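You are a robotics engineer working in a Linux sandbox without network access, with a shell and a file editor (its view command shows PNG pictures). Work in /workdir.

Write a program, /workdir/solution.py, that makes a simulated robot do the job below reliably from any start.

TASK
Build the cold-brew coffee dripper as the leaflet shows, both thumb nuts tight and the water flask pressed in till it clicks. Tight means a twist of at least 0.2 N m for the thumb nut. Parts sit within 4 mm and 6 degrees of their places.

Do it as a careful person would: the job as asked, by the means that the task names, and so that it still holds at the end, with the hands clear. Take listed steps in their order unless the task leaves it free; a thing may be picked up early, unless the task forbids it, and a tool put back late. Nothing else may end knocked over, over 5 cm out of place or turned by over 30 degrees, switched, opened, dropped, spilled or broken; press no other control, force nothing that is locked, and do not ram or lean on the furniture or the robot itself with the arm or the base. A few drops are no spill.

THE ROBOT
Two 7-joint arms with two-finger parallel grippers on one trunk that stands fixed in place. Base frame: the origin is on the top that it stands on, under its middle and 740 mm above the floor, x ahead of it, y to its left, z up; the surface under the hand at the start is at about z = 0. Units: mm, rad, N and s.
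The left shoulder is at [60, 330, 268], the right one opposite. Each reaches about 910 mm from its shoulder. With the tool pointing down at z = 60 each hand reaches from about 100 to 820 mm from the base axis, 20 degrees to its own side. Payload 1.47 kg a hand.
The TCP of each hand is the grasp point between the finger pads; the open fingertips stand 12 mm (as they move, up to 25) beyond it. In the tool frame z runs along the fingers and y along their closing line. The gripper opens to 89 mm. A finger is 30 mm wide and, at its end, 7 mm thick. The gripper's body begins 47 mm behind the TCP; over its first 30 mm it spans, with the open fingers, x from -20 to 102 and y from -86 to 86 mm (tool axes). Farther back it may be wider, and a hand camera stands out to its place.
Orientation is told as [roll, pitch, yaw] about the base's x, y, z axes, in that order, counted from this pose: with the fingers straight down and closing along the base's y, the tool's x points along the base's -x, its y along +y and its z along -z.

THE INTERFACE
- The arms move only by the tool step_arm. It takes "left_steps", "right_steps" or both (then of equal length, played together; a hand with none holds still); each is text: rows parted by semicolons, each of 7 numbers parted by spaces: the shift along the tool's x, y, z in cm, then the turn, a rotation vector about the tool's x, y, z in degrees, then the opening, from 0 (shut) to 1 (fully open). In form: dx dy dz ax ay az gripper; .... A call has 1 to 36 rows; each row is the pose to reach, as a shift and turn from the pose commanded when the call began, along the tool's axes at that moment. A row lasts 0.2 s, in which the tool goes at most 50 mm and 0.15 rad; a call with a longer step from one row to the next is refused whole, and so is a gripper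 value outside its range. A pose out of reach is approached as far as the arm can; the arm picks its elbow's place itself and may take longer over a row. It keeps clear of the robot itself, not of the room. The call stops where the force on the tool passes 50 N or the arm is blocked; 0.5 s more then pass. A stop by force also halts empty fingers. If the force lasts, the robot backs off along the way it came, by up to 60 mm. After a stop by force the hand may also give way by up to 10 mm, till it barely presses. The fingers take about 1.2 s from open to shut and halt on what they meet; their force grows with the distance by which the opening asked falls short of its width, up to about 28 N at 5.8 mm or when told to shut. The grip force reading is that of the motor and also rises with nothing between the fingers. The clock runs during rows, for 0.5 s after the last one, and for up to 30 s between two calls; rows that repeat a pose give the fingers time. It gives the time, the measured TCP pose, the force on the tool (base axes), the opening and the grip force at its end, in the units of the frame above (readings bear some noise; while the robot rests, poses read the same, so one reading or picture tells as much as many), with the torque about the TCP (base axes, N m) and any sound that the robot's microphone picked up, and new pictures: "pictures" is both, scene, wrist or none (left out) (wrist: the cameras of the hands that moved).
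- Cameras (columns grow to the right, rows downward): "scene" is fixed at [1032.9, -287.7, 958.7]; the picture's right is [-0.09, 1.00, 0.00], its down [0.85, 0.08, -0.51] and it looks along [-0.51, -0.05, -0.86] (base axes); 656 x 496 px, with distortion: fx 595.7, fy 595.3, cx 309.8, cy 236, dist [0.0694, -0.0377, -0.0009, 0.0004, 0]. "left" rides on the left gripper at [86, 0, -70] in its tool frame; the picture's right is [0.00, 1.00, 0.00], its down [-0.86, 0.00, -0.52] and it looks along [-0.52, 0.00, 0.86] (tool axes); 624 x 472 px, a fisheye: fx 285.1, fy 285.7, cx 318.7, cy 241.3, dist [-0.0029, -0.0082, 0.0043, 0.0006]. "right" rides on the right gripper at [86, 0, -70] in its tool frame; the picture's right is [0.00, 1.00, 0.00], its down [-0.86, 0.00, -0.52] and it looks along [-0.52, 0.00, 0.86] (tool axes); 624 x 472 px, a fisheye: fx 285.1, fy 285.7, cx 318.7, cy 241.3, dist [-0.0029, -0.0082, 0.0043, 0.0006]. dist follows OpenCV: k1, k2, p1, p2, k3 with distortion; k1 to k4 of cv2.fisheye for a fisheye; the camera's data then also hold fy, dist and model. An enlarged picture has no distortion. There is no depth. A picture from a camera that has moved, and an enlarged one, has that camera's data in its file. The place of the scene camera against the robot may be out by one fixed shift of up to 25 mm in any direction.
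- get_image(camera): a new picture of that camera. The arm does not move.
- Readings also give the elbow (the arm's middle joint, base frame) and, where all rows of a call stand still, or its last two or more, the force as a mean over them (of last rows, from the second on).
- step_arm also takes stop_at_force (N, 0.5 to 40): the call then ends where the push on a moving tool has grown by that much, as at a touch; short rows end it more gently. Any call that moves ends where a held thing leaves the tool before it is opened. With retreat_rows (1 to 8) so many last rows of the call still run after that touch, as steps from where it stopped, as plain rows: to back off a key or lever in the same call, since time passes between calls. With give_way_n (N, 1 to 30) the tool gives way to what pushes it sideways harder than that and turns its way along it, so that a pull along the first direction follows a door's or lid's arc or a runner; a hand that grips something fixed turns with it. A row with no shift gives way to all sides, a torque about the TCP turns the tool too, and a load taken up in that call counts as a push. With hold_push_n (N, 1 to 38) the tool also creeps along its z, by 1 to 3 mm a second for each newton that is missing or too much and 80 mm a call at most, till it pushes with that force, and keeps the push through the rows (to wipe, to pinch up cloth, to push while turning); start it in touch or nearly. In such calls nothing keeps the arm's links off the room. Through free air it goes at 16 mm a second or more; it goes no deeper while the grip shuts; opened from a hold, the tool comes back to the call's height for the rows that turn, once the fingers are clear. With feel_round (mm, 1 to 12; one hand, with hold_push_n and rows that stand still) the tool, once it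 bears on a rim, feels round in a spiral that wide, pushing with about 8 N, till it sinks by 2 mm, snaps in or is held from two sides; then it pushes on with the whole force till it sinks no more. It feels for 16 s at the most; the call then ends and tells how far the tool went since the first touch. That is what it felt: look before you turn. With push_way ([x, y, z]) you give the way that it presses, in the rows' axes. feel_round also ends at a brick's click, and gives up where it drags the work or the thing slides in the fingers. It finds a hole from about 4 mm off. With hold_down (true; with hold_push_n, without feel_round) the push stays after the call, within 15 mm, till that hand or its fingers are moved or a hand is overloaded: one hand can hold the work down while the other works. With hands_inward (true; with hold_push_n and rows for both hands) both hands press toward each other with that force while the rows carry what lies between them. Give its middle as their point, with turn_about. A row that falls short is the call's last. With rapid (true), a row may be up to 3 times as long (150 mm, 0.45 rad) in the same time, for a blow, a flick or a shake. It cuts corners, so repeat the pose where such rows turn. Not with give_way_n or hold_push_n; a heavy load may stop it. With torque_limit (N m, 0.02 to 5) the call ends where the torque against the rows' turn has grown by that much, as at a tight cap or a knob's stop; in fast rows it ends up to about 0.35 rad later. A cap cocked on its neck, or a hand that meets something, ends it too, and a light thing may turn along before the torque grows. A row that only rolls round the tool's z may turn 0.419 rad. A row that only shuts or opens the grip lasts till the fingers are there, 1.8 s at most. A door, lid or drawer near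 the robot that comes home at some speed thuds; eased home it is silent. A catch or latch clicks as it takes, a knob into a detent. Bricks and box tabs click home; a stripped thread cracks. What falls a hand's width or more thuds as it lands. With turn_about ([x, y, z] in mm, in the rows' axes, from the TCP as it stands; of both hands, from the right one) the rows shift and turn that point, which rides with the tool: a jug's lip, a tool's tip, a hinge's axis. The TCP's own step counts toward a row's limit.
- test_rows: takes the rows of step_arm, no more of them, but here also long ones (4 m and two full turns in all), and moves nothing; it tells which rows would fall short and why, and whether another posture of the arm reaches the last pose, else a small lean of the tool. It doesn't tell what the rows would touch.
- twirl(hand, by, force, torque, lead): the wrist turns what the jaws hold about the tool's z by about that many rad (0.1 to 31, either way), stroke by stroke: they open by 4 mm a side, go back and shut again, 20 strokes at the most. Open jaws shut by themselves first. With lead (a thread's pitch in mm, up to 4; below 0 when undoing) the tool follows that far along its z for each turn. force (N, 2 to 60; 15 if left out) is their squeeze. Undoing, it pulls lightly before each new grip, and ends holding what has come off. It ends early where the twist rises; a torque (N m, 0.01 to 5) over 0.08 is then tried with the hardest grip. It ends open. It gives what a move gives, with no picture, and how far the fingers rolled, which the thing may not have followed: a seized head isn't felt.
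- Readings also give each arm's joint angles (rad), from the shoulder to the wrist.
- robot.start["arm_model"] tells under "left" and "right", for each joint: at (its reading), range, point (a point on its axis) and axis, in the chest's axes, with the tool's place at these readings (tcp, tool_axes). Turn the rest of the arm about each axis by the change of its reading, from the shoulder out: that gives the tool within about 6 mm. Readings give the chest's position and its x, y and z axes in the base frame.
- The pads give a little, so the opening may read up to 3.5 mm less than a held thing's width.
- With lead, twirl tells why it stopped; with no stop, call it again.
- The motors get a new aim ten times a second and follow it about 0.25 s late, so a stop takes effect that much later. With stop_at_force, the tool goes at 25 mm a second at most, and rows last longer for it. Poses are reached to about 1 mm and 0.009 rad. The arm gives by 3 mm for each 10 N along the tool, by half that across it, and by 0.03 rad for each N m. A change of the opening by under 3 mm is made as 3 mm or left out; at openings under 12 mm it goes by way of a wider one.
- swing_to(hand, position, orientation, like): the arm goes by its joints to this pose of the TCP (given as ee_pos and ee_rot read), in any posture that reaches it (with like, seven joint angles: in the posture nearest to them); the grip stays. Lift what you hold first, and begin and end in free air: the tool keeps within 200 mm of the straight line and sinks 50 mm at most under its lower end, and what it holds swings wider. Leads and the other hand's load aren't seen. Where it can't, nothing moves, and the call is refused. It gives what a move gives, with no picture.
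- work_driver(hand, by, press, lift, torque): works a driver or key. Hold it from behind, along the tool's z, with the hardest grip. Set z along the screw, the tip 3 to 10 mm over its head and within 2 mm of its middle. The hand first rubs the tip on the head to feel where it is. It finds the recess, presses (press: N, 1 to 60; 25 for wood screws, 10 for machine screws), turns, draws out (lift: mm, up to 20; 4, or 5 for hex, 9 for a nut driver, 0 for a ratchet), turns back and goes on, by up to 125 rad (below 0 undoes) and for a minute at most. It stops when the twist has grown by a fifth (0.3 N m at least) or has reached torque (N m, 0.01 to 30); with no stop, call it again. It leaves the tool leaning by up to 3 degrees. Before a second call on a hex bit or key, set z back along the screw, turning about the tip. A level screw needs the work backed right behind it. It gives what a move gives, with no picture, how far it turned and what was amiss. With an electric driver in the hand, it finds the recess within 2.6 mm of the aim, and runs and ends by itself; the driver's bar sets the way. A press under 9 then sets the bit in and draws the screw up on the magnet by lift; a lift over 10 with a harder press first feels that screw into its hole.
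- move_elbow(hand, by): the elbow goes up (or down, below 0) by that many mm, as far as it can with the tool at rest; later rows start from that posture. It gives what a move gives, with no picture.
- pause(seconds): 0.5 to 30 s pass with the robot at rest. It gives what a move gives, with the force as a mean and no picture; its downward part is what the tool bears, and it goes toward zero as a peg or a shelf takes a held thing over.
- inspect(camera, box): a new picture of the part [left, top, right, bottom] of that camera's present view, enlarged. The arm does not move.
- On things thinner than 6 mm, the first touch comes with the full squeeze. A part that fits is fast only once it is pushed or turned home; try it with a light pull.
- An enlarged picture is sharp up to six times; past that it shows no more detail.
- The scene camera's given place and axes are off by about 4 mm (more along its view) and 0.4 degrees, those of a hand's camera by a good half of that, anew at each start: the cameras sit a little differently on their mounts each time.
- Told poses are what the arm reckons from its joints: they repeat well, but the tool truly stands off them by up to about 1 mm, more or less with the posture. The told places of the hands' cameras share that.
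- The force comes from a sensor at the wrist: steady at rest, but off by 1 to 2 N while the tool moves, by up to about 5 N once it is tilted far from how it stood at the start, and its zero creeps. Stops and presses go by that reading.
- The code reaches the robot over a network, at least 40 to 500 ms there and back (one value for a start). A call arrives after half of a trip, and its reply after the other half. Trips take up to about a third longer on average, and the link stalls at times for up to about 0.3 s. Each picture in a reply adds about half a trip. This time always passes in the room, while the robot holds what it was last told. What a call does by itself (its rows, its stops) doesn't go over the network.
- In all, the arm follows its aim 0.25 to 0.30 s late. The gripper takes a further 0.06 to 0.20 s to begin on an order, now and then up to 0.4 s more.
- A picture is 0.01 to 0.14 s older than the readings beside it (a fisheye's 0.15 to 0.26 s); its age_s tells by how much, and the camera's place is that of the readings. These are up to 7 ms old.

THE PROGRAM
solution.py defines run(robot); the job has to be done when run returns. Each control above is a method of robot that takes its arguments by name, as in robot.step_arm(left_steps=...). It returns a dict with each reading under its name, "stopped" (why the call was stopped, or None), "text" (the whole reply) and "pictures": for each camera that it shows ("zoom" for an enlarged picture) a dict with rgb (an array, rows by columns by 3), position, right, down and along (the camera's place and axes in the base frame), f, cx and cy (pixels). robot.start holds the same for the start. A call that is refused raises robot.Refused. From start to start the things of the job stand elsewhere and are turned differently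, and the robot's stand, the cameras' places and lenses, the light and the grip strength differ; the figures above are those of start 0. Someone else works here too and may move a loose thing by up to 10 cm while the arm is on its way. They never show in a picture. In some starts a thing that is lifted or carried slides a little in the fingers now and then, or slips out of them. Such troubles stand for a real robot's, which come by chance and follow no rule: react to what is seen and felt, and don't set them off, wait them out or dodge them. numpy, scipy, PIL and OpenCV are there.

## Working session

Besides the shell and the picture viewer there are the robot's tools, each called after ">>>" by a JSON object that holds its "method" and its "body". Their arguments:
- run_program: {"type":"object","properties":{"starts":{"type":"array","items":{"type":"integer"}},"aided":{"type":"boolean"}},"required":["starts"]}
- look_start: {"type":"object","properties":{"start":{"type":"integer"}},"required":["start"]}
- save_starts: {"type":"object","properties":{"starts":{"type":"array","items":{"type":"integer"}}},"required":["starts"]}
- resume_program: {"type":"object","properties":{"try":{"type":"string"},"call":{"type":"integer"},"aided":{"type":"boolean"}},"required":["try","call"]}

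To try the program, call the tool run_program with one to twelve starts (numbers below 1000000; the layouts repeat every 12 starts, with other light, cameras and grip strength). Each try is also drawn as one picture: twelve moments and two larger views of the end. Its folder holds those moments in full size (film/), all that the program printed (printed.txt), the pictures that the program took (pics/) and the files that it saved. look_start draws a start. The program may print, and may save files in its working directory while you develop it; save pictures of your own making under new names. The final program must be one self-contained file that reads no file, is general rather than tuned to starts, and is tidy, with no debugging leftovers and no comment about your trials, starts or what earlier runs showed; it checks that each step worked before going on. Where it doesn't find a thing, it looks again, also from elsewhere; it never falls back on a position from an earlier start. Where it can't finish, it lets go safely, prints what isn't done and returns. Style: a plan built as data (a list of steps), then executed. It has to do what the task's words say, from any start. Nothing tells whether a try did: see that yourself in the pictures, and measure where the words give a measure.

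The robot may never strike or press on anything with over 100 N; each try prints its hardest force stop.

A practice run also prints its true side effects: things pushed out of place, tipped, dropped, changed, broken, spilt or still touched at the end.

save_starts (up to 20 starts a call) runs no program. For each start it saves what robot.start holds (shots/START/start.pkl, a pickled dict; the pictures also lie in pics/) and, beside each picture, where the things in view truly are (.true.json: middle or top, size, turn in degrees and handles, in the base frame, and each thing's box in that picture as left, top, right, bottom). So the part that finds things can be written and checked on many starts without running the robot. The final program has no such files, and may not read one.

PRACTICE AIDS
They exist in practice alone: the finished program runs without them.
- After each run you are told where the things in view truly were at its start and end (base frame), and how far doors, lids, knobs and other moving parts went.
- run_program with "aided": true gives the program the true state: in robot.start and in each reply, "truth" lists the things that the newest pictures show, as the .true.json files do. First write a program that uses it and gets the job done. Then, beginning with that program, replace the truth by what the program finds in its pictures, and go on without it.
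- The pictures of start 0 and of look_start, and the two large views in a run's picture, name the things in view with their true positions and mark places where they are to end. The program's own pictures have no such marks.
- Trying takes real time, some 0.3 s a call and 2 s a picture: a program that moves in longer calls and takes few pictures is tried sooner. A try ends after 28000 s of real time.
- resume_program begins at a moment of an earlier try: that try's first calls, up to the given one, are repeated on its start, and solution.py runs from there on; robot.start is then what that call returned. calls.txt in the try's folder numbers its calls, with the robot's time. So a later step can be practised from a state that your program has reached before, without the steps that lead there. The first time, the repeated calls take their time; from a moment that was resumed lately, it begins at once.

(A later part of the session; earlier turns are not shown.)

>>> {"method": "run_program", "body": {"starts": [119,120,121,122,123,124,125,126,127,128,129,130]}}

```text
start 119: the program ran to its end; ended at 1452 s after 601 calls; force stops 0; side effects: none; picture: runs/033_start119/film.png
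truly, at the start (base frame, mm): stepped post middle [438.0, -184.0, 27.0], turned 56.0 degrees; stepped post middle [484.0, -138.0, 27.0], turned 56.0 degrees; small carafe middle [105.0, -212.0, 45.0], turned 21.0 degrees; wide shelf middle [509.0, -396.0, 24.0], turned -135.0 degrees; grounds glass middle [279.0, -110.0, 46.0], turned -125.0 degrees; drip sieve middle [368.0, 11.0, 31.0], turned 165.0 degrees; narrow shelf middle [587.0, -474.0, 24.0], turned -135.0 degrees; drip valve middle [135.0, 67.0, 17.0], turned 49.0 degrees; flask lid middle [79.0, -106.0, 26.0], turned -17.0 degrees; thumb nut middle [693.0, -492.0, 8.0], turned -125.0 degrees; thumb nut middle [620.0, -567.0, 8.0], turned -145.0 degrees; water flask middle [191.0, -309.0, 32.0], turned -149.0 degrees; dripper leaflet middle [349.0, -678.0, 133.0], turned 147.0 degrees; dripper parts board middle [396.0, -226.0, 20.0], turned 135.0 degrees; dripper plinth middle [354.0, -269.0, 30.0], turned 135.0 degrees
truly, at the end (base frame, mm): stepped post middle [407.0, -322.0, 142.0], turned -137.0 degrees; stepped post middle [301.0, -216.0, 142.0], turned -138.0 degrees; small carafe middle [354.0, -268.0, 84.0], turned -14.0 degrees; wide shelf middle [354.0, -269.0, 146.0], turned 135.0 degrees; grounds glass middle [354.0, -268.0, 164.0], turned -155.0 degrees; drip sieve middle [355.0, -267.0, 194.0], turned 135.0 degrees; narrow shelf middle [353.0, -268.0, 246.0], turned -45.0 degrees; drip valve middle [353.0, -268.0, 246.0], turned 132.0 degrees; flask lid middle [354.0, -268.0, 348.0], turned -77.0 degrees; thumb nut middle [301.0, -216.0, 259.0], turned -106.0 degrees; thumb nut middle [407.0, -322.0, 259.0], turned -139.0 degrees; water flask middle [353.0, -268.0, 298.0], turned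 -130.0 degrees; water filter funnel middle [-28.0, -933.0, 339.0], turned -135.0 degrees; filter jug middle [-10.0, -915.0, 235.0], turned -135.0 degrees; dripper leaflet middle [349.0, -678.0, 133.0], turned 147.0 degrees
The dripper is built.

start 120: the program ran to its end; ended at 1496 s after 573 calls; force stops 0; side effects: none; picture: runs/033_start120/film.png
truly, at the start (base frame, mm): stepped post middle [438.0, -184.0, 27.0], turned 51.0 degrees; stepped post middle [484.0, -138.0, 27.0], turned 51.0 degrees; small carafe middle [196.0, -309.0, 44.0], turned 161.0 degrees; wide shelf middle [509.0, -396.0, 24.0], turned -135.0 degrees; grounds glass middle [225.0, -95.0, 46.0], turned 175.0 degrees; drip sieve middle [378.0, 0.0, 31.0], turned -56.0 degrees; narrow shelf middle [587.0, -474.0, 24.0], turned -135.0 degrees; drip valve middle [170.0, -218.0, 34.0], turned -98.0 degrees; flask lid middle [77.0, -112.0, 26.0], turned 15.0 degrees; thumb nut middle [709.0, -375.0, 19.0], turned -100.0 degrees; thumb nut middle [697.0, -249.0, 8.0], turned 62.0 degrees; water flask middle [200.0, 70.0, 40.0], turned -165.0 degrees; dripper leaflet middle [377.0, -683.0, 133.0], turned 137.0 degrees; dripper plinth middle [354.0, -269.0, 30.0], turned 135.0 degrees; dripper parts board middle [396.0, -226.0, 20.0], turned 135.0 degrees
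truly, at the end (base frame, mm): stepped post middle [301.0, -216.0, 142.0], turned -136.0 degrees; stepped post middle [407.0, -322.0, 142.0], turned -138.0 degrees; small carafe middle [354.0, -268.0, 84.0], turned -116.0 degrees; wide shelf middle [354.0, -269.0, 146.0], turned 135.0 degrees; grounds glass middle [355.0, -269.0, 164.0], turned 130.0 degrees; drip sieve middle [354.0, -270.0, 194.0], turned -86.0 degrees; narrow shelf middle [354.0, -268.0, 246.0], turned -45.0 degrees; drip valve middle [353.0, -268.0, 246.0], turned 8.0 degrees; flask lid middle [353.0, -268.0, 348.0], turned -60.0 degrees; thumb nut middle [407.0, -322.0, 259.0], turned -111.0 degrees; thumb nut middle [301.0, -216.0, 259.0], turned 53.0 degrees; water flask middle [353.0, -268.0, 298.0], turned 5.0 degrees; filter jug middle [-10.0, -915.0, 235.0], turned -135.0 degrees; dripper leaflet middle [377.0, -683.0, 133.0], turned 137.0 degrees
The dripper is built.

start 121: the program ran to its end; ended at 1454 s after 573 calls; force stops 0; side effects: none; picture: runs/033_start121/film.png
truly, at the start (base frame, mm): stepped post middle [438.0, -184.0, 27.0], turned 51.0 degrees; stepped post middle [484.0, -138.0, 27.0], turned 51.0 degrees; small carafe middle [127.0, -230.0, 45.0], turned -125.0 degrees; wide shelf middle [509.0, -396.0, 24.0], turned -135.0 degrees; grounds glass middle [262.0, -85.0, 46.0], turned 135.0 degrees; drip sieve middle [185.0, -153.0, 31.0], turned -174.0 degrees; narrow shelf middle [587.0, -474.0, 24.0], turned -135.0 degrees; drip valve middle [246.0, 11.0, 34.0], turned -59.0 degrees; flask lid middle [113.0, -85.0, 26.0], turned 135.0 degrees; thumb nut middle [450.0, -20.0, 8.0], turned 45.0 degrees; thumb nut middle [629.0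, -232.0, 19.0], turned 2.0 degrees; water flask middle [328.0, -30.0, 40.0], turned 175.0 degrees; dripper leaflet middle [402.0, -713.0, 133.0], turned 140.0 degrees; dripper parts board middle [396.0, -226.0, 20.0], turned 135.0 degrees; dripper plinth middle [354.0, -269.0, 30.0], turned 135.0 degrees
truly, at the end (base frame, mm): stepped post middle [300.0, -216.0, 142.0], turned -46.0 degrees; stepped post middle [407.0, -322.0, 142.0], turned -138.0 degrees; small carafe middle [354.0, -268.0, 84.0], turned -155.0 degrees; wide shelf middle [354.0, -269.0, 146.0], turned 135.0 degrees; grounds glass middle [355.0, -269.0, 164.0], turned 105.0 degrees; drip sieve middle [356.0, -268.0, 194.0], turned -145.0 degrees; narrow shelf middle [354.0, -268.0, 246.0], turned -45.0 degrees; drip valve middle [354.0, -268.0, 246.0], turned -119.0 degrees; flask lid middle [355.0, -268.0, 348.0], turned 75.0 degrees; thumb nut middle [407.0, -321.0, 259.0], turned 3.0 degrees; thumb nut middle [300.0, -215.0, 259.0], turned -8.0 degrees; water flask middle [354.0, -268.0, 298.0], turned 26.0 degrees; water filter funnel middle [-28.0, -933.0, 339.0], turned -135.0 degrees; filter jug middle [-10.0, -915.0, 235.0], turned -135.0 degrees; dripper leaflet middle [402.0, -713.0, 133.0], turned 140.0 degrees
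The dripper is built.

start 122: the program ran to its end; ended at 1352 s after 541 calls; force stops 0; side effects: none; picture: runs/033_start122/film.png
truly, at the start (base frame, mm): stepped post middle [438.0, -184.0, 27.0], turned 52.0 degrees; stepped post middle [484.0, -138.0, 27.0], turned 52.0 degrees; small carafe middle [83.0, -130.0, 50.0], turned 120.0 degrees; wide shelf middle [509.0, -396.0, 24.0], turned -135.0 degrees; grounds glass middle [203.0, 93.0, 46.0], turned 11.0 degrees; drip sieve middle [456.0, -26.0, 27.0], turned -176.0 degrees; narrow shelf middle [587.0, -474.0, 24.0], turned -135.0 degrees; drip valve middle [356.0, 85.0, 17.0], turned 23.0 degrees; flask lid middle [148.0, -45.0, 26.0], turned 82.0 degrees; thumb nut middle [371.0, -424.0, 19.0], turned -159.0 degrees; thumb nut middle [718.0, -284.0, 8.0], turned -159.0 degrees; water flask middle [178.0, -292.0, 32.0], turned -112.0 degrees; dripper leaflet middle [388.0, -686.0, 133.0], turned 137.0 degrees; dripper parts board middle [396.0, -226.0, 20.0], turned 135.0 degrees; dripper plinth middle [354.0, -269.0, 30.0], turned 135.0 degrees
truly, at the end (base frame, mm): stepped post middle [301.0, -216.0, 142.0], turned -137.0 degrees; stepped post middle [407.0, -322.0, 142.0], turned -137.0 degrees; small carafe middle [354.0, -268.0, 84.0], turned 151.0 degrees; wide shelf middle [354.0, -268.0, 146.0], turned 135.0 degrees; grounds glass middle [354.0, -268.0, 164.0], turned -65.0 degrees; drip sieve middle [356.0, -267.0, 194.0], turned 153.0 degrees; narrow shelf middle [354.0, -269.0, 246.0], turned -44.0 degrees; drip valve middle [353.0, -268.0, 246.0], turned -97.0 degrees; flask lid middle [353.0, -269.0, 348.0], turned 37.0 degrees; thumb nut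 middle [301.0, -216.0, 259.0], turned -137.0 degrees; thumb nut middle [407.0, -321.0, 259.0], turned -168.0 degrees; water flask middle [353.0, -268.0, 298.0], turned -180.0 degrees; filter jug middle [-10.0, -915.0, 235.0], turned -135.0 degrees; dripper leaflet middle [388.0, -686.0, 133.0], turned 137.0 degrees
The dripper is built.

start 123: the program ran to its end; ended at 1357 s after 561 calls; force stops 0; side effects: none; picture: runs/033_start123/film.png
truly, at the start (base frame, mm): stepped post middle [438.0, -184.0, 27.0], turned 53.0 degrees; stepped post middle [484.0, -138.0, 27.0], turned 53.0 degrees; small carafe middle [165.0, -144.0, 50.0], turned -52.0 degrees; wide shelf middle [509.0, -396.0, 24.0], turned -135.0 degrees; grounds glass middle [334.0, -28.0, 46.0], turned 79.0 degrees; drip sieve middle [403.0, 32.0, 26.0], turned 128.0 degrees; narrow shelf middle [587.0, -474.0, 24.0], turned -135.0 degrees; drip valve middle [91.0, -181.0, 23.0], turned -117.0 degrees; flask lid middle [185.0, 123.0, 20.0], turned -166.0 degrees; thumb nut middle [704.0, -268.0, 8.0], turned 178.0 degrees; thumb nut middle [516.0, -89.0, 11.0], turned 130.0 degrees; water flask middle [208.0, -67.0, 40.0], turned 134.0 degrees; dripper leaflet middle [376.0, -657.0, 133.0], turned 135.0 degrees; dripper plinth middle [354.0, -269.0, 30.0], turned 135.0 degrees; dripper parts board middle [396.0, -226.0, 20.0], turned 135.0 degrees
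truly, at the end (base frame, mm): stepped post middle [300.0, -216.0, 142.0], turned -137.0 degrees; stepped post middle [407.0, -322.0, 142.0], turned -138.0 degrees; small carafe middle [354.0, -270.0, 84.0], turned -81.0 degrees; wide shelf middle [354.0, -269.0, 146.0], turned 135.0 degrees; grounds glass middle [354.0, -269.0, 164.0], turned 20.0 degrees; drip sieve middle [356.0, -268.0, 194.0], turned 97.0 degrees; narrow shelf middle [354.0, -269.0, 246.0], turned -44.0 degrees; drip valve middle [354.0, -269.0, 246.0], turned -70.0 degrees; flask lid middle [354.0, -268.0, 348.0], turned 132.0 degrees; thumb nut middle [300.0, -215.0, 259.0], turned 178.0 degrees; thumb nut middle [407.0, -322.0, 259.0], turned 106.0 degrees; water flask middle [354.0, -269.0, 298.0], turned 99.0 degrees; water filter funnel middle [-28.0, -933.0, 339.0], turned -135.0 degrees; filter jug middle [-10.0, -915.0, 235.0], turned -135.0 degrees; dripper leaflet middle [376.0, -657.0, 133.0], turned 135.0 degrees
The dripper is built.

start 124: the program ran to its end; ended at 1494 s after 664 calls; force stops 0; side effects: none; picture: runs/033_start124/film.png
truly, at the start (base frame, mm): stepped post middle [438.0, -184.0, 27.0], turned 57.0 degrees; stepped post middle [484.0, -138.0, 27.0], turned 57.0 degrees; small carafe middle [116.0, -227.0, 44.0], turned -127.0 degrees; wide shelf middle [509.0, -396.0, 24.0], turned -135.0 degrees; grounds glass middle [274.0, -109.0, 46.0], turned -136.0 degrees; drip sieve middle [368.0, 2.0, 31.0], turned -92.0 degrees; narrow shelf middle [587.0, -474.0, 24.0], turned -135.0 degrees; drip valve middle [177.0, 117.0, 23.0], turned 128.0 degrees; flask lid middle [113.0, -85.0, 26.0], turned 135.0 degrees; thumb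 nut middle [708.0, -371.0, 19.0], turned -97.0 degrees; thumb nut middle [714.0, -457.0, 8.0], turned 50.0 degrees; water flask middle [197.0, -146.0, 40.0], turned -146.0 degrees; dripper leaflet middle [404.0, -712.0, 133.0], turned 123.0 degrees; dripper plinth middle [354.0, -269.0, 30.0], turned 135.0 degrees; dripper parts board middle [396.0, -226.0, 20.0], turned 135.0 degrees
truly, at the end (base frame, mm): stepped post middle [407.0, -322.0, 142.0], turned -138.0 degrees; stepped post middle [301.0, -216.0, 142.0], turned -137.0 degrees; small carafe middle [354.0, -268.0, 84.0], turned -157.0 degrees; wide shelf middle [354.0, -268.0, 146.0], turned 135.0 degrees; grounds glass middle [354.0, -268.0, 164.0], turned -151.0 degrees; drip sieve middle [355.0, -267.0, 194.0], turned -122.0 degrees; narrow shelf middle [354.0, -268.0, 246.0], turned -45.0 degrees; drip valve middle [354.0, -268.0, 246.0], turned 69.0 degrees; flask lid middle [354.0, -267.0, 348.0], turned 75.0 degrees; thumb nut middle [407.0, -322.0, 259.0], turned -101.0 degrees; thumb nut middle [301.0, -216.0, 259.0], turned 72.0 degrees; water flask middle [354.0, -268.0, 298.0], turned 82.0 degrees; filter jug middle [-10.0, -915.0, 235.0], turned -135.0 degrees; dripper leaflet middle [404.0, -712.0, 133.0], turned 123.0 degrees
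set in the wide shelf: the wide shelf slipped out of the fingers
set in the second nut: the thumb nut isn't where it was
set in the valve: the valve slipped out of the fingers
The dripper is built.

start 125: the program ran to its end; ended at 1518 s after 591 calls; force stops 0; side effects: none; picture: runs/033_start125/film.png
truly, at the start (base frame, mm): stepped post middle [438.0, -184.0, 27.0], turned 48.0 degrees; stepped post middle [484.0, -138.0, 27.0], turned 48.0 degrees; small carafe middle [190.0, -343.0, 28.0], turned -36.0 degrees; wide shelf middle [509.0, -396.0, 24.0], turned -135.0 degrees; grounds glass middle [284.0, -90.0, 46.0], turned 23.0 degrees; drip sieve middle [160.0, 96.0, 25.0], turned -120.0 degrees; narrow shelf middle [587.0, -474.0, 24.0], turned -135.0 degrees; drip valve middle [204.0, 48.0, 28.0], turned 110.0 degrees; flask lid middle [88.0, -186.0, 21.0], turned -43.0 degrees; thumb nut middle [474.0, -68.0, 19.0], turned 70.0 degrees; thumb nut middle [343.0, -407.0, 19.0], turned -152.0 degrees; water flask middle [134.0, 13.0, 40.0], turned 144.0 degrees; dripper leaflet middle [355.0, -697.0, 133.0], turned 121.0 degrees; dripper plinth middle [354.0, -269.0, 30.0], turned 135.0 degrees; dripper parts board middle [396.0, -226.0, 20.0], turned 135.0 degrees
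truly, at the end (base frame, mm): stepped post middle [300.0, -215.0, 142.0], turned -136.0 degrees; stepped post middle [407.0, -322.0, 142.0], turned -137.0 degrees; small carafe middle [354.0, -267.0, 84.0], turned 7.0 degrees; wide shelf middle [354.0, -269.0, 146.0], turned 135.0 degrees; grounds glass middle [354.0, -269.0, 164.0], turned -7.0 degrees; drip sieve middle [355.0, -268.0, 194.0], turned -44.0 degrees; narrow shelf middle [354.0, -268.0, 246.0], turned -45.0 degrees; drip valve middle [355.0, -268.0, 246.0], turned -154.0 degrees; flask lid middle [355.0, -267.0, 348.0], turned 3.0 degrees; thumb nut middle [300.0, -215.0, 259.0], turned 30.0 degrees; thumb nut middle [407.0, -322.0, 259.0], turned -146.0 degrees; water flask middle [355.0, -268.0, 298.0], turned 124.0 degrees; filter jug middle [-10.0, -915.0, 235.0], turned -135.0 degrees; dripper leaflet middle [355.0, -697.0, 133.0], turned 121.0 degrees
The dripper is built.

start 126: the program ran to its end; ended at 1625 s after 589 calls; force stops 0; side effects: none; picture: runs/033_start126/film.png
truly, at the start (base frame, mm): stepped post middle [438.0, -184.0, 27.0], turned 48.0 degrees; stepped post middle [484.0, -138.0, 27.0], turned 48.0 degrees; small carafe middle [365.0, -20.0, 50.0], turned 44.0 degrees; wide shelf middle [509.0, -396.0, 24.0], turned -135.0 degrees; grounds glass middle [246.0, -96.0, 46.0], turned -102.0 degrees; drip sieve middle [211.0, 93.0, 31.0], turned -66.0 degrees; narrow shelf middle [587.0, -474.0, 24.0], turned -135.0 degrees; drip valve middle [120.0, -72.0, 34.0], turned -10.0 degrees; flask lid middle [71.0, -160.0, 22.0], turned -39.0 degrees; thumb nut middle [646.0, -245.0, 19.0], turned -39.0 degrees; thumb nut middle [712.0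, -287.0, 12.0], turned 155.0 degrees; water flask middle [167.0, -241.0, 40.0], turned -116.0 degrees; dripper leaflet middle [440.0, -704.0, 133.0], turned 137.0 degrees; dripper parts board middle [396.0, -226.0, 20.0], turned 135.0 degrees; dripper plinth middle [354.0, -269.0, 30.0], turned 135.0 degrees
truly, at the end (base frame, mm): stepped post middle [407.0, -322.0, 142.0], turned -138.0 degrees; stepped post middle [301.0, -216.0, 142.0], turned -137.0 degrees; small carafe middle [354.0, -268.0, 84.0], turned 88.0 degrees; wide shelf middle [354.0, -269.0, 146.0], turned 135.0 degrees; grounds glass middle [354.0, -268.0, 164.0], turned -132.0 degrees; drip sieve middle [355.0, -268.0, 194.0], turned -126.0 degrees; narrow shelf middle [354.0, -268.0, 246.0], turned -45.0 degrees; drip valve middle [354.0, -269.0, 246.0], turned -55.0 degrees; flask lid middle [354.0, -269.0, 348.0], turned 36.0 degrees; thumb nut middle [301.0, -216.0, 259.0], turned -49.0 degrees; thumb nut middle [407.0, -321.0, 259.0], turned -72.0 degrees; water flask middle [354.0, -269.0, 298.0], turned -71.0 degrees; water filter funnel middle [-28.0, -933.0, 339.0], turned -135.0 degrees; filter jug middle [-10.0, -915.0, 235.0], turned -135.0 degrees
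The dripper is built.

start 127: the program ran to its end; ended at 1456 s after 573 calls; force stops 0; side effects: none; picture: runs/033_start127/film.png
truly, at the start (base frame, mm): stepped post middle [438.0, -184.0, 27.0], turned 50.0 degrees; stepped post middle [484.0, -138.0, 27.0], turned 50.0 degrees; small carafe middle [208.0, -191.0, 50.0], turned 4.0 degrees; wide shelf middle [509.0, -396.0, 24.0], turned -135.0 degrees; grounds glass middle [262.0, -49.0, 46.0], turned 153.0 degrees; drip sieve middle [126.0, -122.0, 31.0], turned -61.0 degrees; narrow shelf middle [587.0, -474.0, 24.0], turned -135.0 degrees; drip valve middle [173.0, 101.0, 23.0], turned -108.0 degrees; flask lid middle [98.0, -206.0, 17.0], turned 50.0 degrees; thumb nut middle [586.0, -156.0, 8.0], turned -168.0 degrees; thumb nut middle [627.0, -201.0, 11.0], turned 152.0 degrees; water flask middle [123.0, 7.0, 40.0], turned -89.0 degrees; dripper leaflet middle [392.0, -665.0, 133.0], turned 137.0 degrees; dripper parts board middle [396.0, -226.0, 20.0], turned 135.0 degrees; dripper plinth middle [354.0, -269.0, 30.0], turned 135.0 degrees
truly, at the end (base frame, mm): stepped post middle [301.0, -216.0, 142.0], turned -137.0 degrees; stepped post middle [407.0, -322.0, 142.0], turned -138.0 degrees; small carafe middle [355.0, -268.0, 84.0], turned -42.0 degrees; wide shelf middle [354.0, -269.0, 146.0], turned 135.0 degrees; grounds glass middle [354.0, -269.0, 164.0], turned 108.0 degrees; drip sieve middle [355.0, -268.0, 194.0], turned -46.0 degrees; narrow shelf middle [354.0, -268.0, 246.0], turned -45.0 degrees; drip valve middle [354.0, -268.0, 246.0], turned 147.0 degrees; flask lid middle [354.0, -268.0, 348.0], turned 95.0 degrees; thumb nut middle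 [407.0, -322.0, 259.0], turned -164.0 degrees; thumb nut middle [301.0, -216.0, 259.0], turned 135.0 degrees; water flask middle [354.0, -268.0, 298.0], turned 88.0 degrees; filter jug middle [-10.0, -915.0, 235.0], turned -135.0 degrees; dripper leaflet middle [392.0, -665.0, 133.0], turned 137.0 degrees
set in the flask: the flask has moved
The dripper is built.

start 128: the program ran to its end; ended at 8486 s after 3982 calls; force stops 2, the hardest at 68 N; side effects: tower nut0 on the floor; picture: runs/033_start128/film.png
truly, at the start (base frame, mm): stepped post middle [438.0, -184.0, 27.0], turned 53.0 degrees; stepped post middle [484.0, -138.0, 27.0], turned 53.0 degrees; small carafe middle [178.0, -286.0, 45.0], turned -22.0 degrees; wide shelf middle [509.0, -396.0, 24.0], turned -135.0 degrees; grounds glass middle [234.0, -169.0, 46.0], turned 165.0 degrees; drip sieve middle [130.0, 48.0, 27.0], turned 14.0 degrees; narrow shelf middle [587.0, -474.0, 24.0], turned -135.0 degrees; drip valve middle [83.0, -175.0, 23.0], turned 176.0 degrees; flask lid middle [212.0, 96.0, 26.0], turned 147.0 degrees; thumb nut middle [507.0, -81.0, 11.0], turned 122.0 degrees; thumb nut middle [767.0, -332.0, 8.0], turned 25.0 degrees; water flask middle [250.0, 9.0, 40.0], turned -169.0 degrees; dripper parts board middle [396.0, -226.0, 20.0], turned 135.0 degrees; dripper plinth middle [354.0, -269.0, 30.0], turned 135.0 degrees; dripper leaflet middle [368.0, -650.0, 133.0], turned 144.0 degrees
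truly, at the end (base frame, mm): stepped post middle [400.0, -322.0, 142.0], turned -120.0 degrees; stepped post middle [269.0, -248.0, 142.0], turned -120.0 degrees; small carafe middle [333.0, -284.0, 84.0], turned 44.0 degrees; wide shelf middle [334.0, -285.0, 146.0], turned 151.0 degrees; grounds glass middle [335.0, -286.0, 164.0], turned -175.0 degrees; drip sieve middle [336.0, -285.0, 194.0], turned -1.0 degrees; narrow shelf middle [335.0, -285.0, 246.0], turned -29.0 degrees; drip valve middle [83.0, -175.0, 23.0], turned 176.0 degrees; flask lid middle [212.0, 96.0, 26.0], turned 147.0 degrees; thumb nut middle [269.0, -248.0, 259.0], turned 34.0 degrees; water flask middle [250.0, 8.0, 40.0], turned -117.0 degrees; filter jug middle [-10.0, -915.0, 235.0], turned -135.0 degrees; dripper leaflet middle [368.0, -650.0, 133.0], turned 144.0 degrees
set in the second nut: the thumb nut slipped out of the fingers
set in the second nut: can't find the thumb nut
set in the second nut: can't find the thumb nut
set in the second nut: can't find the thumb nut
set in the second nut: can't find the thumb nut
set in the second nut: can't find the thumb nut
set in the second nut: can't find the thumb nut
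set in the second nut: can't find the thumb nut
set in the second nut: the right arm was stopped (stopped (right hand): the force on the tool passed its limit at 68 N (the readings are from after the stop); the commanded pose is now the measured one)
set in the second nut: can't find the thumb nut
set in the second nut: can't find the thumb nut
set in the second nut: can't find the thumb nut
set in the second nut: the thumb nut can't be gripped where it seems to be
set in the second nut: can't find the thumb nut
set in the second nut: can't find the thumb nut
set in the second nut: can't find the thumb nut
set in the second nut: can't find the thumb nut
set in the second nut: the right arm was stopped (stopped (right hand): the force on the tool passed its limit at 66 N (the readings are from after the stop); the commanded pose is now the measured one)
set in the second nut: can't find the thumb nut
set in the second nut: can't find the thumb nut
Not done: set in the second nut; tighten the second nut; make sure that the first nut is still tight; set in the valve; set in the flask; press the flask in; set in the lid

start 129: the program ran to its end; ended at 1939 s after 681 calls; force stops 0; side effects: none; picture: runs/033_start129/film.png
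truly, at the start (base frame, mm): stepped post middle [438.0, -184.0, 27.0], turned 55.0 degrees; stepped post middle [484.0, -138.0, 27.0], turned 55.0 degrees; small carafe middle [137.0, -255.0, 42.0], turned -99.0 degrees; wide shelf middle [509.0, -396.0, 24.0], turned -135.0 degrees; grounds glass middle [157.0, 156.0, 28.0], turned 46.0 degrees; drip sieve middle [340.0, 29.0, 31.0], turned 12.0 degrees; narrow shelf middle [587.0, -474.0, 24.0], turned -135.0 degrees; drip valve middle [255.0, 9.0, 34.0], turned -139.0 degrees; flask lid middle [78.0, -183.0, 20.0], turned -169.0 degrees; thumb nut middle [774.0, -427.0, 8.0], turned 11.0 degrees; thumb nut middle [607.0, -149.0, 8.0], turned 83.0 degrees; water flask middle [306.0, -76.0, 40.0], turned -53.0 degrees; dripper parts board middle [396.0, -226.0, 20.0], turned 135.0 degrees; dripper plinth middle [354.0, -269.0, 30.0], turned 135.0 degrees
truly, at the end (base frame, mm): stepped post middle [300.0, -216.0, 142.0], turned -137.0 degrees; stepped post middle [407.0, -322.0, 142.0], turned -138.0 degrees; small carafe middle [353.0, -268.0, 84.0], turned -100.0 degrees; wide shelf middle [354.0, -269.0, 146.0], turned 135.0 degrees; grounds glass middle [354.0, -269.0, 164.0], turned -134.0 degrees; drip sieve middle [355.0, -269.0, 194.0], turned -33.0 degrees; narrow shelf middle [354.0, -269.0, 246.0], turned -44.0 degrees; drip valve middle [354.0, -269.0, 246.0], turned -169.0 degrees; flask lid middle [355.0, -269.0, 348.0], turned -154.0 degrees; thumb nut middle [300.0, -216.0, 259.0], turned 14.0 degrees; thumb nut middle [406.0, -322.0, 259.0], turned 170.0 degrees; water flask middle [354.0, -269.0, 298.0], turned 93.0 degrees; water filter funnel middle [-28.0, -933.0, 339.0], turned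 -135.0 degrees; dripper leaflet middle [348.0, -666.0, 133.0], turned 140.0 degrees; filter jug middle [-10.0, -915.0, 235.0], turned -135.0 degrees
The dripper is built.

start 130: the program ran to its end; ended at 1583 s after 578 calls; force stops 0; side effects: none; picture: runs/033_start130/film.png
truly, at the start (base frame, mm): stepped post middle [438.0, -184.0, 27.0], turned 58.0 degrees; stepped post middle [484.0, -138.0, 27.0], turned 58.0 degrees; small carafe middle [210.0, -170.0, 50.0], turned -126.0 degrees; wide shelf middle [509.0, -396.0, 24.0], turned -135.0 degrees; grounds glass middle [331.0, 0.0, 46.0], turned -36.0 degrees; drip sieve middle [172.0, 92.0, 27.0], turned -72.0 degrees; narrow shelf middle [587.0, -474.0, 24.0], turned -135.0 degrees; drip valve middle [330.0, 96.0, 23.0], turned -34.0 degrees; flask lid middle [163.0, -252.0, 22.0], turned 40.0 degrees; thumb nut middle [673.0, -348.0, 19.0], turned -8.0 degrees; thumb nut middle [722.0, -411.0, 19.0], turned 24.0 degrees; water flask middle [117.0, -101.0, 40.0], turned 134.0 degrees; dripper leaflet middle [343.0, -680.0, 133.0], turned 135.0 degrees; dripper plinth middle [354.0, -269.0, 30.0], turned 135.0 degrees; dripper parts board middle [396.0, -226.0, 20.0], turned 135.0 degrees
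truly, at the end (base frame, mm): stepped post middle [301.0, -216.0, 142.0], turned -137.0 degrees; stepped post middle [407.0, -322.0, 142.0], turned -137.0 degrees; small carafe middle [355.0, -268.0, 84.0], turned -156.0 degrees; wide shelf middle [354.0, -269.0, 146.0], turned 135.0 degrees; grounds glass middle [355.0, -269.0, 164.0], turned -80.0 degrees; drip sieve middle [357.0, -268.0, 194.0], turned 19.0 degrees; narrow shelf middle [353.0, -268.0, 246.0], turned -45.0 degrees; drip valve middle [354.0, -268.0, 246.0], turned 44.0 degrees; flask lid middle [354.0, -268.0, 348.0], turned 116.0 degrees; thumb nut middle [301.0, -216.0, 259.0], turned -4.0 degrees; thumb nut middle [407.0, -322.0, 259.0], turned 31.0 degrees; water flask middle [354.0, -268.0, 298.0], turned 122.0 degrees; dripper leaflet middle [343.0, -680.0, 133.0], turned 135.0 degrees; filter jug middle [-10.0, -915.0, 235.0], turned -135.0 degrees
The dripper is built.
```

```bash
cd /workdir; cp solution.py dev/solution_033.py; grep -n "SETBACK" runs/033_start128/log.txt | cut -c1-150; grep -n "slipped out" -B22 -A30 runs/033_start128/log.txt | cut -c1-260
```

```text
432:SETBACK the thumb nut slipped out of the fingers 
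553:SETBACK can't find the thumb nut 
661:SETBACK can't find the thumb nut 
768:SETBACK can't find the thumb nut 
879:SETBACK can't find the thumb nut 
996:SETBACK can't find the thumb nut 
1095:SETBACK can't find the thumb nut 
1194:SETBACK can't find the thumb nut 
1295:SETBACK the right arm was stopped (stopped (right hand): the force on the tool passed its limit at 68 N (the readings are from after the stop); t
1416:SETBACK can't find the thumb nut 
1517:SETBACK can't find the thumb nut 
1615:SETBACK can't find the thumb nut 
1644:SETBACK the thumb nut can't be gripped where it seems to be 
1749:SETBACK can't find the thumb nut 
1880:SETBACK can't find the thumb nut 
1999:SETBACK can't find the thumb nut 
2126:SETBACK can't find the thumb nut 
2229:SETBACK the right arm was stopped (stopped (right hand): the force on the tool passed its limit at 66 N (the readings are from after the stop); t
2355:SETBACK can't find the thumb nut 
2475:SETBACK can't find the thumb nut 
410-   [452] t950 step_arm r {'right_steps': 1, 'stop_at_force': 5} -> [301.0, -215.5, 300.0] F[0.0, 0.0, 0.1] g27.3  
411-   [453] t953 step_arm r {'right_steps': 22, 'stop_at_force': 5} -> [301.1, -215.5, 291.7] F[0.0, 0.4, 0.9] g27.3 stopped in row 12 (right hand): the force on the tool changed by as much as was asked 
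412-   stop at 8.82 [0.  0.4 0.9]
413-===== tighten the first nut
414-   [454] t1019 twirl r {'by': 31, 'force': 15, 'torque': 0.3, 'lead': 1.25} -> [299.5, -216.5, 287.7] F[-0.1, 0.2, 0.4] g41.6  ['fingers rolled: 18.675', 'strokes: 7']
415-   [455] t1020 step_arm r {'right_steps': 1, 'stop_at_force': 6} -> [300.1, -215.0, 288.6] F[0.0, 0.2, 0.3] g41.1  
416-   [456] t1084 twirl r {'by': 31, 'force': 15, 'torque': 0.3, 'lead': 1.25} -> [301.4, -213.1, 285.1] F[-0.5, 0.6, 0.6] g41.1  ['fingers rolled: 16.581', 'strokes: 6']
417-   [457] t1085 step_arm r {'right_steps': 2, 'stop_at_force': 6} -> [301.1, -215.3, 285.4] F[-0.6, 0.4, 0.4] g41.1  
418-   [458] t1110 twirl r {'by': 31, 'force': 15, 'torque': 0.3, 'lead': 1.25} -> [300.6, -214.7, 284.8] F[-0.3, 0.3, 0.4] g41.1 the twist at the wrist rose to the torque asked for ['fingers rolled: 2.409', 'strokes: 3']
419-   [459] t1112 step_arm r {'right_steps': 1} -> [300.6, -214.7, 284.8] F[-0.4, 0.5, 0.4] g53.3  
420-   [460] t1115 step_arm r {'right_steps': 6, 'stop_at_force': 8} -> [300.4, -215.9, 344.7] F[-0.5, 0.2, 0.3] g53.3  
421-  fit#106 track_dripper plinth | 0.85 p1.2 [-0.   0.1  1.2] [-0.1  0.1  1.2]
422-  fit#107 track thumb nut | 0.90 p1.2 [-1.  -0.7  1.4] [0.  0.1 0. ]
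423-   seated? [-0.08 -0.94  0.25] 0.11
424-===== set in the second nut
425-   [463] t1121 swing_to r {} -> [530.2, -58.9, 90.3] F[-0.6, -0.1, 0.6] g53.3  
426-  fit#108 track thumb nut | 0.89 p1.2 [1.6 1.4 0.8] [-0.1 -0.2  0.2]
427-   [466] t1124 step_arm r {'right_steps': 3, 'stop_at_force': 6} -> [523.9, -64.9, 67.9] F[-0.4, 0.0, 0.5] g53.3  
428-  fit#109 track thumb nut | 0.89 p1.2 [ 0.1  0.1 -0. ] [ 0.  -0.1  0.1]
429-   [469] t1129 step_arm r {'right_steps': 9, 'stop_at_force': 6} -> [515.7, -73.4, 34.8] F[-0.3, 0.1, 0.3] g53.3  
430-   [470] t1130 step_arm r {'right_steps': 1} -> [515.4, -73.2, 34.5] F[-0.2, 0.1, 0.7] g26.8  
431-   [471] t1133 step_arm r {'right_steps': 5, 'stop_at_force': 15} -> [515.9, -73.3, 84.8] F[-0.7, 0.0, 0.4] g0.0 stopped in row 5 (right hand): the held thing left the tool 
432:SETBACK the thumb nut slipped out of the fingers 
433-===== set in the second nut
434-   [472] t1135 step_arm r {'right_steps': 1} -> [515.8, -73.4, 84.6] F[-0.8, -0.2, 0.4] g9.9  ['heard: thud, thud, thud']
435-   [473] t1138 step_arm r {'right_steps': 6, 'stop_at_force': 20} -> [515.5, -73.8, 144.9] F[-0.6, 0.2, 0.0] g9.9  
436-   [474] t1140 step_arm r {'right_steps': 1} -> [515.7, -73.7, 144.8] F[-0.6, 0.3, 0.2] g88.9  
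437-   [475] t1142 swing_to r {} -> [565.5, -23.8, 240.5] F[-0.8, -0.3, 0.2] g88.9  
438-   [478] t1146 swing_to r {} -> [452.2, -24.7, 239.9] F[-0.6, 0.4, 0.1] g88.9  
439-   [481] t1153 swing_to r {} -> [432.7, -157.5, 280.9] F[-0.9, 0.0, 0.9] g88.9  
440-   [484] t1158 swing_to r {} -> [566.5, -136.6, 240.2] F[-0.8, 0.1, 0.6] g88.9  
441-gather thumb nut ((-0.29), ([ 382., -155.,  270.])) ((-0.43), ([ 367., -199.,  296.])) ((-0.45), ([654., -54., 175.])) ((-0.67), ([ 651., -132.,  226.]))
442-   [487] t1166 swing_to r {} -> [658.7, -361.1, 252.8] F[-0.7, 0.0, 0.4] g88.9  
443-   [490] t1169 swing_to r {} -> [523.9, -226.1, 253.3] F[-0.9, 0.2, 0.6] g88.9  
444-   [493] t1173 swing_to r {} -> [381.2, -87.1, 253.0] F[-0.4, -0.3, 0.5] g88.9  
445-   [496] t1182 swing_to r {} -> [260.5, 32.0, 252.2] F[-0.2, -0.1, 0.7] g88.9  
446-   [499] t1186 swing_to r {} -> [600.9, -418.2, 239.8] F[-0.5, 0.1, 0.7] g88.9  
447-   [502] t1190 swing_to r {} -> [466.6, -283.4, 239.6] F[-0.6, 0.0, 0.6] g88.9  
448-   [505] t1194 swing_to r {} -> [333.0, -149.9, 240.2] F[-0.5, 0.1, 0.9] g88.9  
449-   [508] t1198 swing_to r {} -> [197.8, -14.5, 239.7] F[-0.8, 0.0, 0.7] g88.9  
450-   [511] t1202 swing_to r {} -> [539.1, -482.9, 240.2] F[0.2, -0.5, 0.7] g88.9  
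451-POSTURE [-0.41  0.03 -0.    2.02  0.33  1.02  1.78] [-0.73  0.02  0.32  2.03  0.32  1.01  1.78]
452-   [514] t1205 swing_to r {} -> [383.3, -367.0, 280.7] F[-0.3, -0.1, 0.5] g88.9  
453-   [517] t1208 swing_to r {} -> [378.5, -265.4, 329.6] F[-0.4, 0.5, 0.9] g88.9  
454-   [518] t1210 swing_to r {} -> [334.1, -173.4, 312.3] F[-0.1, -0.3, 0.5] g88.9  
455-   [519] t1212 swing_to r {} -> [320.3, -178.0, 252.4] F[-0.5, 0.3, 0.6] g88.9  
456-   [522] t1215 swing_to r {} -> [334.3, -173.5, 312.8] F[-0.5, 0.0, 0.8] g88.9  
457-   [523] t1220 swing_to r {} -> [134.9, -78.3, 240.0] F[-0.7, 0.0, 0.6] g88.9  
458-gather thumb nut ((0.51), ([455., 265.,  12.])) ((0.18), ([281., 283.,  20.])) ((-0.29), ([454., 256.,  33.])) ((-0.53), ([507., 205.,  40.])) ((-0.8), ([ 114., -483.,   53.]))
459-   [526] t1239 swing_to r {} -> [220.7, 5.8, 664.4] F[-0.4, -0.2, 0.5] g88.9  
460-   [527] t1242 swing_to r {} -> [460.8, 250.1, 124.3] F[-0.5, 0.2, 0.3] g88.9  
461-   [530] t1247 swing_to r {} -> [462.2, 275.3, 250.8] F[-0.4, -0.9, 0.4] g88.9  
462-   [531] t1250 swing_to r {} -> [439.8, 263.2, 124.9] F[-0.3, -0.4, 0.3] g88.9  
```

View /workdir/runs/033_start128/film.png

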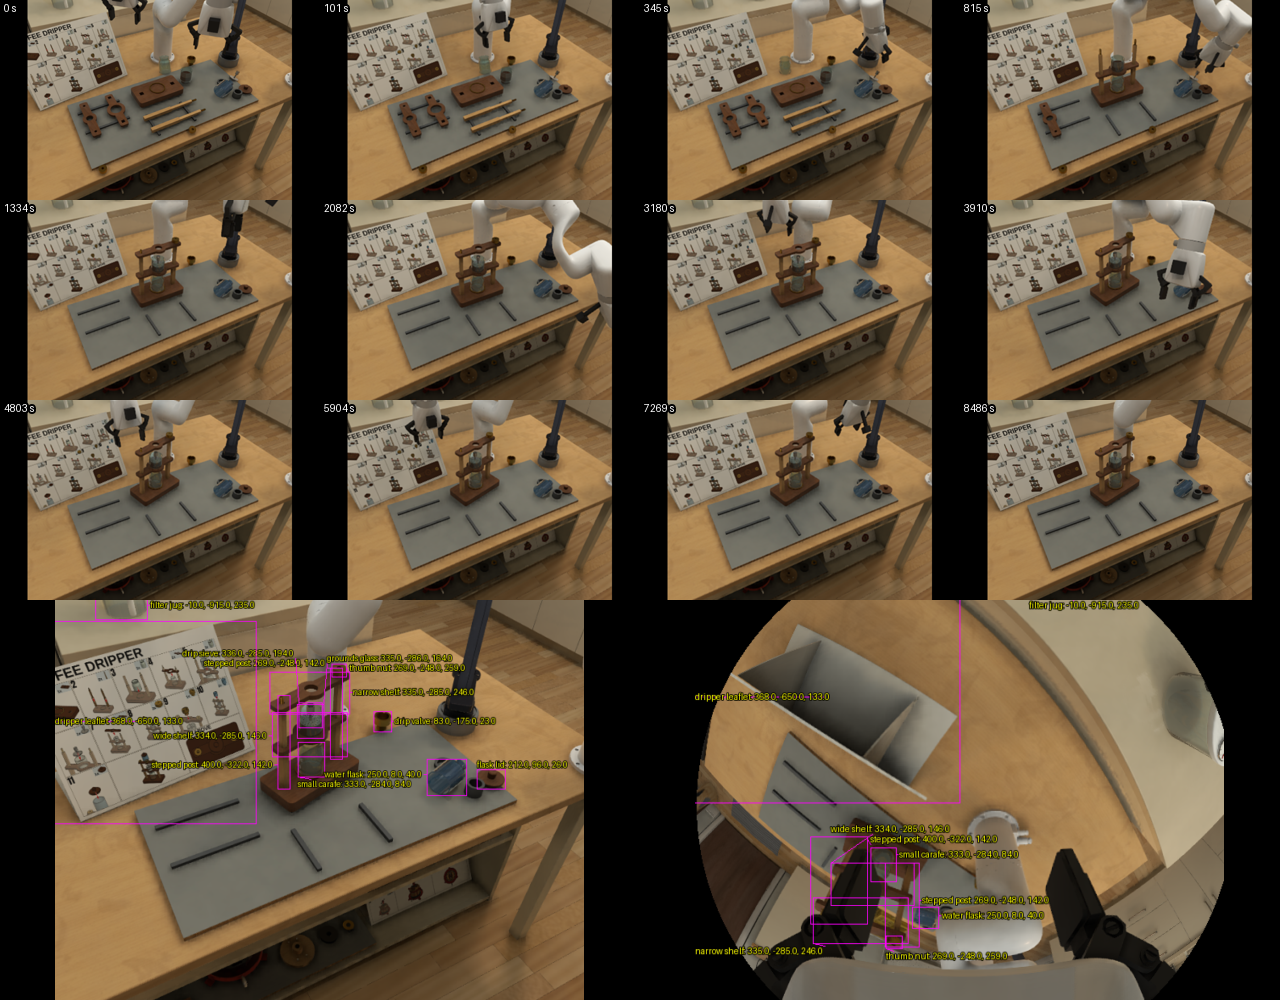

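```bash
cd /workdir && sed -n '1283,1304p;2218,2236p' runs/033_start128/log.txt | cut -c1-300; grep -n "POSTURE" runs/033_start128/log.txt | wc -l; grep -n "fit#.*\(plinth\|0\.[6-9][0-9] p\)" runs/033_start128/log.txt | awk -F: '$1>430' | cut -c1-150; sed -n '1616,1646p' runs/033_start128/log.txt | cut -c1-220
```

```text
   [1957] t4238 swing_to r {} -> [164.0, -261.5, 298.7] F[-0.3, 0.4, 1.4] g88.9  
   [1960] t4245 swing_to r {} -> [-14.4, -141.2, 346.4] F[-0.3, 0.0, 1.6] g88.9  
   [1961] t4246 swing_to r {} -> [-31.0, -124.7, 249.3] F[0.0, 0.2, 1.5] g88.9  
   [1964] t4256 swing_to r {} -> [-5.3, -150.6, 395.4] F[-0.4, 0.1, 1.6] g88.9  
   [1965] t4259 swing_to r {} -> [344.7, -261.3, 619.2] F[-0.3, 0.2, 1.5] g88.9  
   [1966] t4262 swing_to r {} -> [674.3, -490.6, 249.6] F[-0.1, 0.2, 2.0] g88.9  
   [1969] t4266 swing_to r {} -> [532.1, -368.6, 247.0] F[0.0, 0.0, 1.9] g88.9  
   [1972] t4272 swing_to r {} -> [334.8, -83.3, 246.0] F[0.1, 0.0, 1.9] g88.9  
   [1975] t4276 swing_to r {} -> [120.2, 70.0, 252.6] F[-0.1, 0.3, 1.5] g88.9  
gather thumb nut ((0.47), ([ 270., -253.,   60.])) ((0.44), ([563., -47.,  14.])) ((0.07), ([253., 223.,   9.])) ((-0.06), ([319., 299.,   6.])) ((-0.06), ([298., 190.,  31.])) ((-0.24), ([492., 195.,  37.])) ((-0.37), ([488., 221.,  33.])) ((-0.65), ([235., 165.,  53.]))
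   [1978] t4298 swing_to r {} -> [338.6, -342.9, 313.8] F[-0.9, 0.2, 2.0] g88.9  
   [1979] t4300 swing_to r {} -> [313.2, -330.8, 233.9] F[0.1, 0.8, 0.7] g88.9 stopped (right hand): the force on the tool passed its limit at 68 N (the readings are from after the stop) ['stops so far: 1, the hardest at 68 N']
SETBACK the right arm was stopped (stopped (right hand): the force on the tool passed its limit at 68 N (the readings are from after the stop); the commanded pose is now the measured one) 
===== set in the second nut
   [1980] t4303 swing_to r {} -> [331.3, -339.2, 283.5] F[-0.5, 0.3, 1.7] g88.9  ['stops so far: 1, the hardest at 68 N']
   [1981] t4306 swing_to r {} -> [565.5, -23.9, 239.6] F[-0.1, 0.1, 1.9] g88.9  ['stops so far: 1, the hardest at 68 N']
   [1984] t4310 swing_to r {} -> [452.7, -24.0, 239.3] F[0.1, 0.4, 1.9] g88.9  ['stops so far: 1, the hardest at 68 N']
   [1987] t4318 swing_to r {} -> [433.1, -156.5, 280.7] F[-0.2, 0.1, 1.7] g88.9  ['stops so far: 1, the hardest at 68 N']
   [1990] t4322 swing_to r {} -> [566.3, -136.2, 239.5] F[0.3, 0.4, 1.8] g88.9  ['stops so far: 1, the hardest at 68 N']
gather thumb nut ((-0.32), ([ 386., -154.,  275.])) ((-0.41), ([ 376., -219.,  306.])) ((-0.69), ([ 648., -140.,  238.]))
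   [1993] t4330 swing_to r {} -> [658.9, -360.9, 252.7] F[-0.2, 0.2, 2.2] g88.9  ['stops so far: 1, the hardest at 68 N']
   [1996] t4333 swing_to r {} -> [524.0, -225.8, 252.8] F[0.3, 0.0, 2.2] g88.9  ['stops so far: 1, the hardest at 68 N']
   [3563] t7590 swing_to r {} -> [118.4, 70.3, 253.0] F[-1.0, -0.7, 2.7] g88.9  ['stops so far: 1, the hardest at 68 N']
gather thumb nut ((0.47), ([255., 222.,  13.])) ((0.39), ([ 271., -253.,   60.])) ((0.38), ([285., 267.,   9.])) ((0.3), ([209., 276.,  23.])) ((0.28), ([ 358., -297.,   53.])) ((0.09), ([302., 312.,  23.])) ((-0.03), ([507., 192.,  29.])) ((-0.31), ([226., 221.,  34.]))
   [3566] t7614 swing_to r {} -> [283.3, 183.5, 164.2] F[-1.2, -0.9, 2.9] g88.9  ['stops so far: 1, the hardest at 68 N']
   [3569] t7620 swing_to r {} -> [274.8, 217.5, 274.0] F[-1.6, -1.5, 2.6] g88.9  ['stops so far: 1, the hardest at 68 N']
   [3570] t7623 swing_to r {} -> [255.6, 237.1, 284.1] F[-1.3, -1.5, 2.7] g88.9  ['stops so far: 1, the hardest at 68 N']
   [3571] t7625 swing_to r {} -> [249.0, 215.5, 172.1] F[-1.1, -1.7, 3.2] g88.9  ['stops so far: 1, the hardest at 68 N']
  fit#299 examine thumb nut | 0.49 p3 [-0.5 -1.5  0.2] [ 10.8 -10.8   0.6]
   alikes [0.49 0.38 0.19]
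  fit#300 examine thumb nut | 0.43 p3 [ 0.1 -0.1  0.1] [ 0. -0.  0.]
   [3574] t7635 swing_to r {} -> [338.3, -341.8, 314.9] F[-1.3, -1.3, 2.4] g88.9  ['stops so far: 1, the hardest at 68 N']
   [3575] t7636 swing_to r {} -> [313.8, -331.9, 234.6] F[-1.6, -1.8, 3.1] g88.9 stopped (right hand): the force on the tool passed its limit at 66 N (the readings are from after the stop) ['stops so far: 2, the hardest at 68 N']
SETBACK the right arm was stopped (stopped (right hand): the force on the tool passed its limit at 66 N (the readings are from after the stop); the commanded pose is now the measured one) 
===== set in the second nut
   [3576] t7639 swing_to r {} -> [331.6, -339.8, 284.8] F[-1.2, -1.7, 2.8] g88.9  ['stops so far: 2, the hardest at 68 N']
   [3577] t7641 swing_to r {} -> [277.2, -190.9, 291.3] F[-0.9, -1.0, 3.0] g88.9  ['stops so far: 2, the hardest at 68 N']
   [3578] t7643 swing_to r {} -> [138.5, -116.8, 239.3] F[-1.6, -1.5, 2.7] g88.9  ['stops so far: 2, the hardest at 68 N']
   [3581] t7647 swing_to r {} -> [119.7, -93.0, 355.4] F[-1.4, -1.4, 2.2] g88.9  ['stops so far: 2, the hardest at 68 N']
   [3582] t7649 swing_to r {} -> [87.9, -87.6, 350.8] F[-1.3, -1.5, 2.8] g88.9  ['stops so far: 2, the hardest at 68 N']
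   [3583] t7650 swing_to r {} -> [85.3, -115.0, 245.7] F[-1.4, -1.2, 2.7] g88.9  ['stops so far: 2, the hardest at 68 N']
24
532:  fit#117 calibrate plinth | 0.80 p2 [ 0.7  1.6 -1. ] [-0.1 -0.1 -1.3]
747:  fit#138 examine thumb nut | 0.65 p3 [-5.1 -2.6 -1.5] [-8.6  5.5 -2.3]
1187:  fit#187 examine thumb nut | 0.67 p3 [ 3.1 -2.2 -4. ] [-0.  0. -0.]
1651:  fit#243 examine thumb nut | 0.60 p3 [ 1.2  1.3 -0.8] [ 3.7 -1.7  1.8]
===== set in the second nut
   [2541] t5466 swing_to r {} -> [565.9, -24.3, 239.0] F[-0.3, -0.2, 1.3] g88.9  ['stops so far: 1, the hardest at 68 N']
   [2544] t5470 swing_to r {} -> [452.8, -24.8, 240.3] F[-0.5, 0.4, 1.7] g88.9  ['stops so far: 1, the hardest at 68 N']
   [2547] t5477 swing_to r {} -> [432.9, -157.3, 280.6] F[-0.5, 0.5, 1.7] g88.9  ['stops so far: 1, the hardest at 68 N']
   [2550] t5482 swing_to r {} -> [566.2, -137.0, 240.1] F[-0.7, 0.3, 1.8] g88.9  ['stops so far: 1, the hardest at 68 N']
gather thumb nut ((-0.27), ([ 384., -150.,  267.])) ((-0.4), ([ 369., -202.,  292.])) ((-0.44), ([654., -58., 175.])) ((-0.66), ([ 652., -143.,  237.]))
   [2553] t5490 swing_to r {} -> [659.0, -361.0, 252.1] F[-0.8, 0.2, 1.7] g88.9  ['stops so far: 1, the hardest at 68 N']
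   [2556] t5493 swing_to r {} -> [524.1, -226.5, 253.0] F[-0.5, 0.2, 1.7] g88.9  ['stops so far: 1, the hardest at 68 N']
   [2559] t5497 swing_to r {} -> [381.3, -86.9, 252.6] F[-0.4, 0.1, 1.9] g88.9  ['stops so far: 1, the hardest at 68 N']
   [2562] t5506 swing_to r {} -> [260.1, 32.8, 252.5] F[-0.5, 0.1, 2.0] g88.9  ['stops so far: 1, the hardest at 68 N']
   [2565] t5511 swing_to r {} -> [601.1, -418.2, 240.1] F[-0.5, 0.1, 1.7] g88.9  ['stops so far: 1, the hardest at 68 N']
   [2568] t5514 swing_to r {} -> [466.0, -283.5, 239.5] F[-0.8, -0.3, 1.4] g88.9  ['stops so far: 1, the hardest at 68 N']
   [2571] t5518 swing_to r {} -> [331.3, -149.1, 239.8] F[-0.8, -0.1, 2.0] g88.9  ['stops so far: 1, the hardest at 68 N']
   [2574] t5521 swing_to r {} -> [197.3, -14.3, 239.7] F[0.0, -0.2, 2.0] g88.9  ['stops so far: 1, the hardest at 68 N']
   [2577] t5526 swing_to r {} -> [538.1, -480.6, 240.0] F[-0.4, 0.2, 1.9] g88.9  ['stops so far: 1, the hardest at 68 N']
   [2580] t5530 swing_to r {} -> [384.0, -366.2, 280.3] F[-0.4, 0.1, 2.1] g88.9  ['stops so far: 1, the hardest at 68 N']
   [2583] t5532 swing_to r {} -> [377.2, -263.4, 328.5] F[-0.5, -0.2, 1.8] g88.9  ['stops so far: 1, the hardest at 68 N']
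   [2584] t5535 swing_to r {} -> [333.6, -173.6, 312.2] F[-0.3, 0.2, 1.6] g88.9  ['stops so far: 1, the hardest at 68 N']
   [2585] t5536 swing_to r {} -> [320.4, -178.7, 252.2] F[-0.4, 0.1, 1.7] g88.9  ['stops so far: 1, the hardest at 68 N']
   [2588] t5539 swing_to r {} -> [334.2, -174.8, 312.7] F[-0.9, 0.2, 1.7] g88.9  ['stops so far: 1, the hardest at 68 N']
   [2589] t5544 swing_to r {} -> [135.0, -78.8, 239.8] F[-0.1, 0.1, 1.9] g88.9  ['stops so far: 1, the hardest at 68 N']
gather thumb nut ((0.76), ([  87., -171.,   48.])) ((0.33), ([  80., -201.,    9.])) ((0.11), ([467., 281.,  22.])) ((-0.6), ([517., 192.,  65.]))
   [2592] t5562 swing_to r {} -> [121.5, -142.4, 153.8] F[-0.6, 0.0, 1.7] g88.9  ['stops so far: 1, the hardest at 68 N']
   [2595] t5570 swing_to r {} -> [109.4, -132.9, 153.6] F[-0.6, 0.5, 1.7] g88.9  ['stops so far: 1, the hardest at 68 N']
  fit#240 examine thumb nut | 0.59 p3 [-3.2 -3.9 -5.8] [-12.4  12.8  -8.4]
   alikes [0.59 0.62 0.49]
  fit#241 examine thumb nut | 0.57 p3 [0.8 0.8 0.6] [-2.5 -4.7  0.3]
RELAY
SETBACK the thumb nut can't be gripped where it seems to be 
===== set in the second nut
   [2598] t5607 swing_to r {} -> [115.1, -145.3, 152.2] F[-0.7, -0.4, 2.4] g88.9  ['stops so far: 1, the hardest at 68 N']
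```

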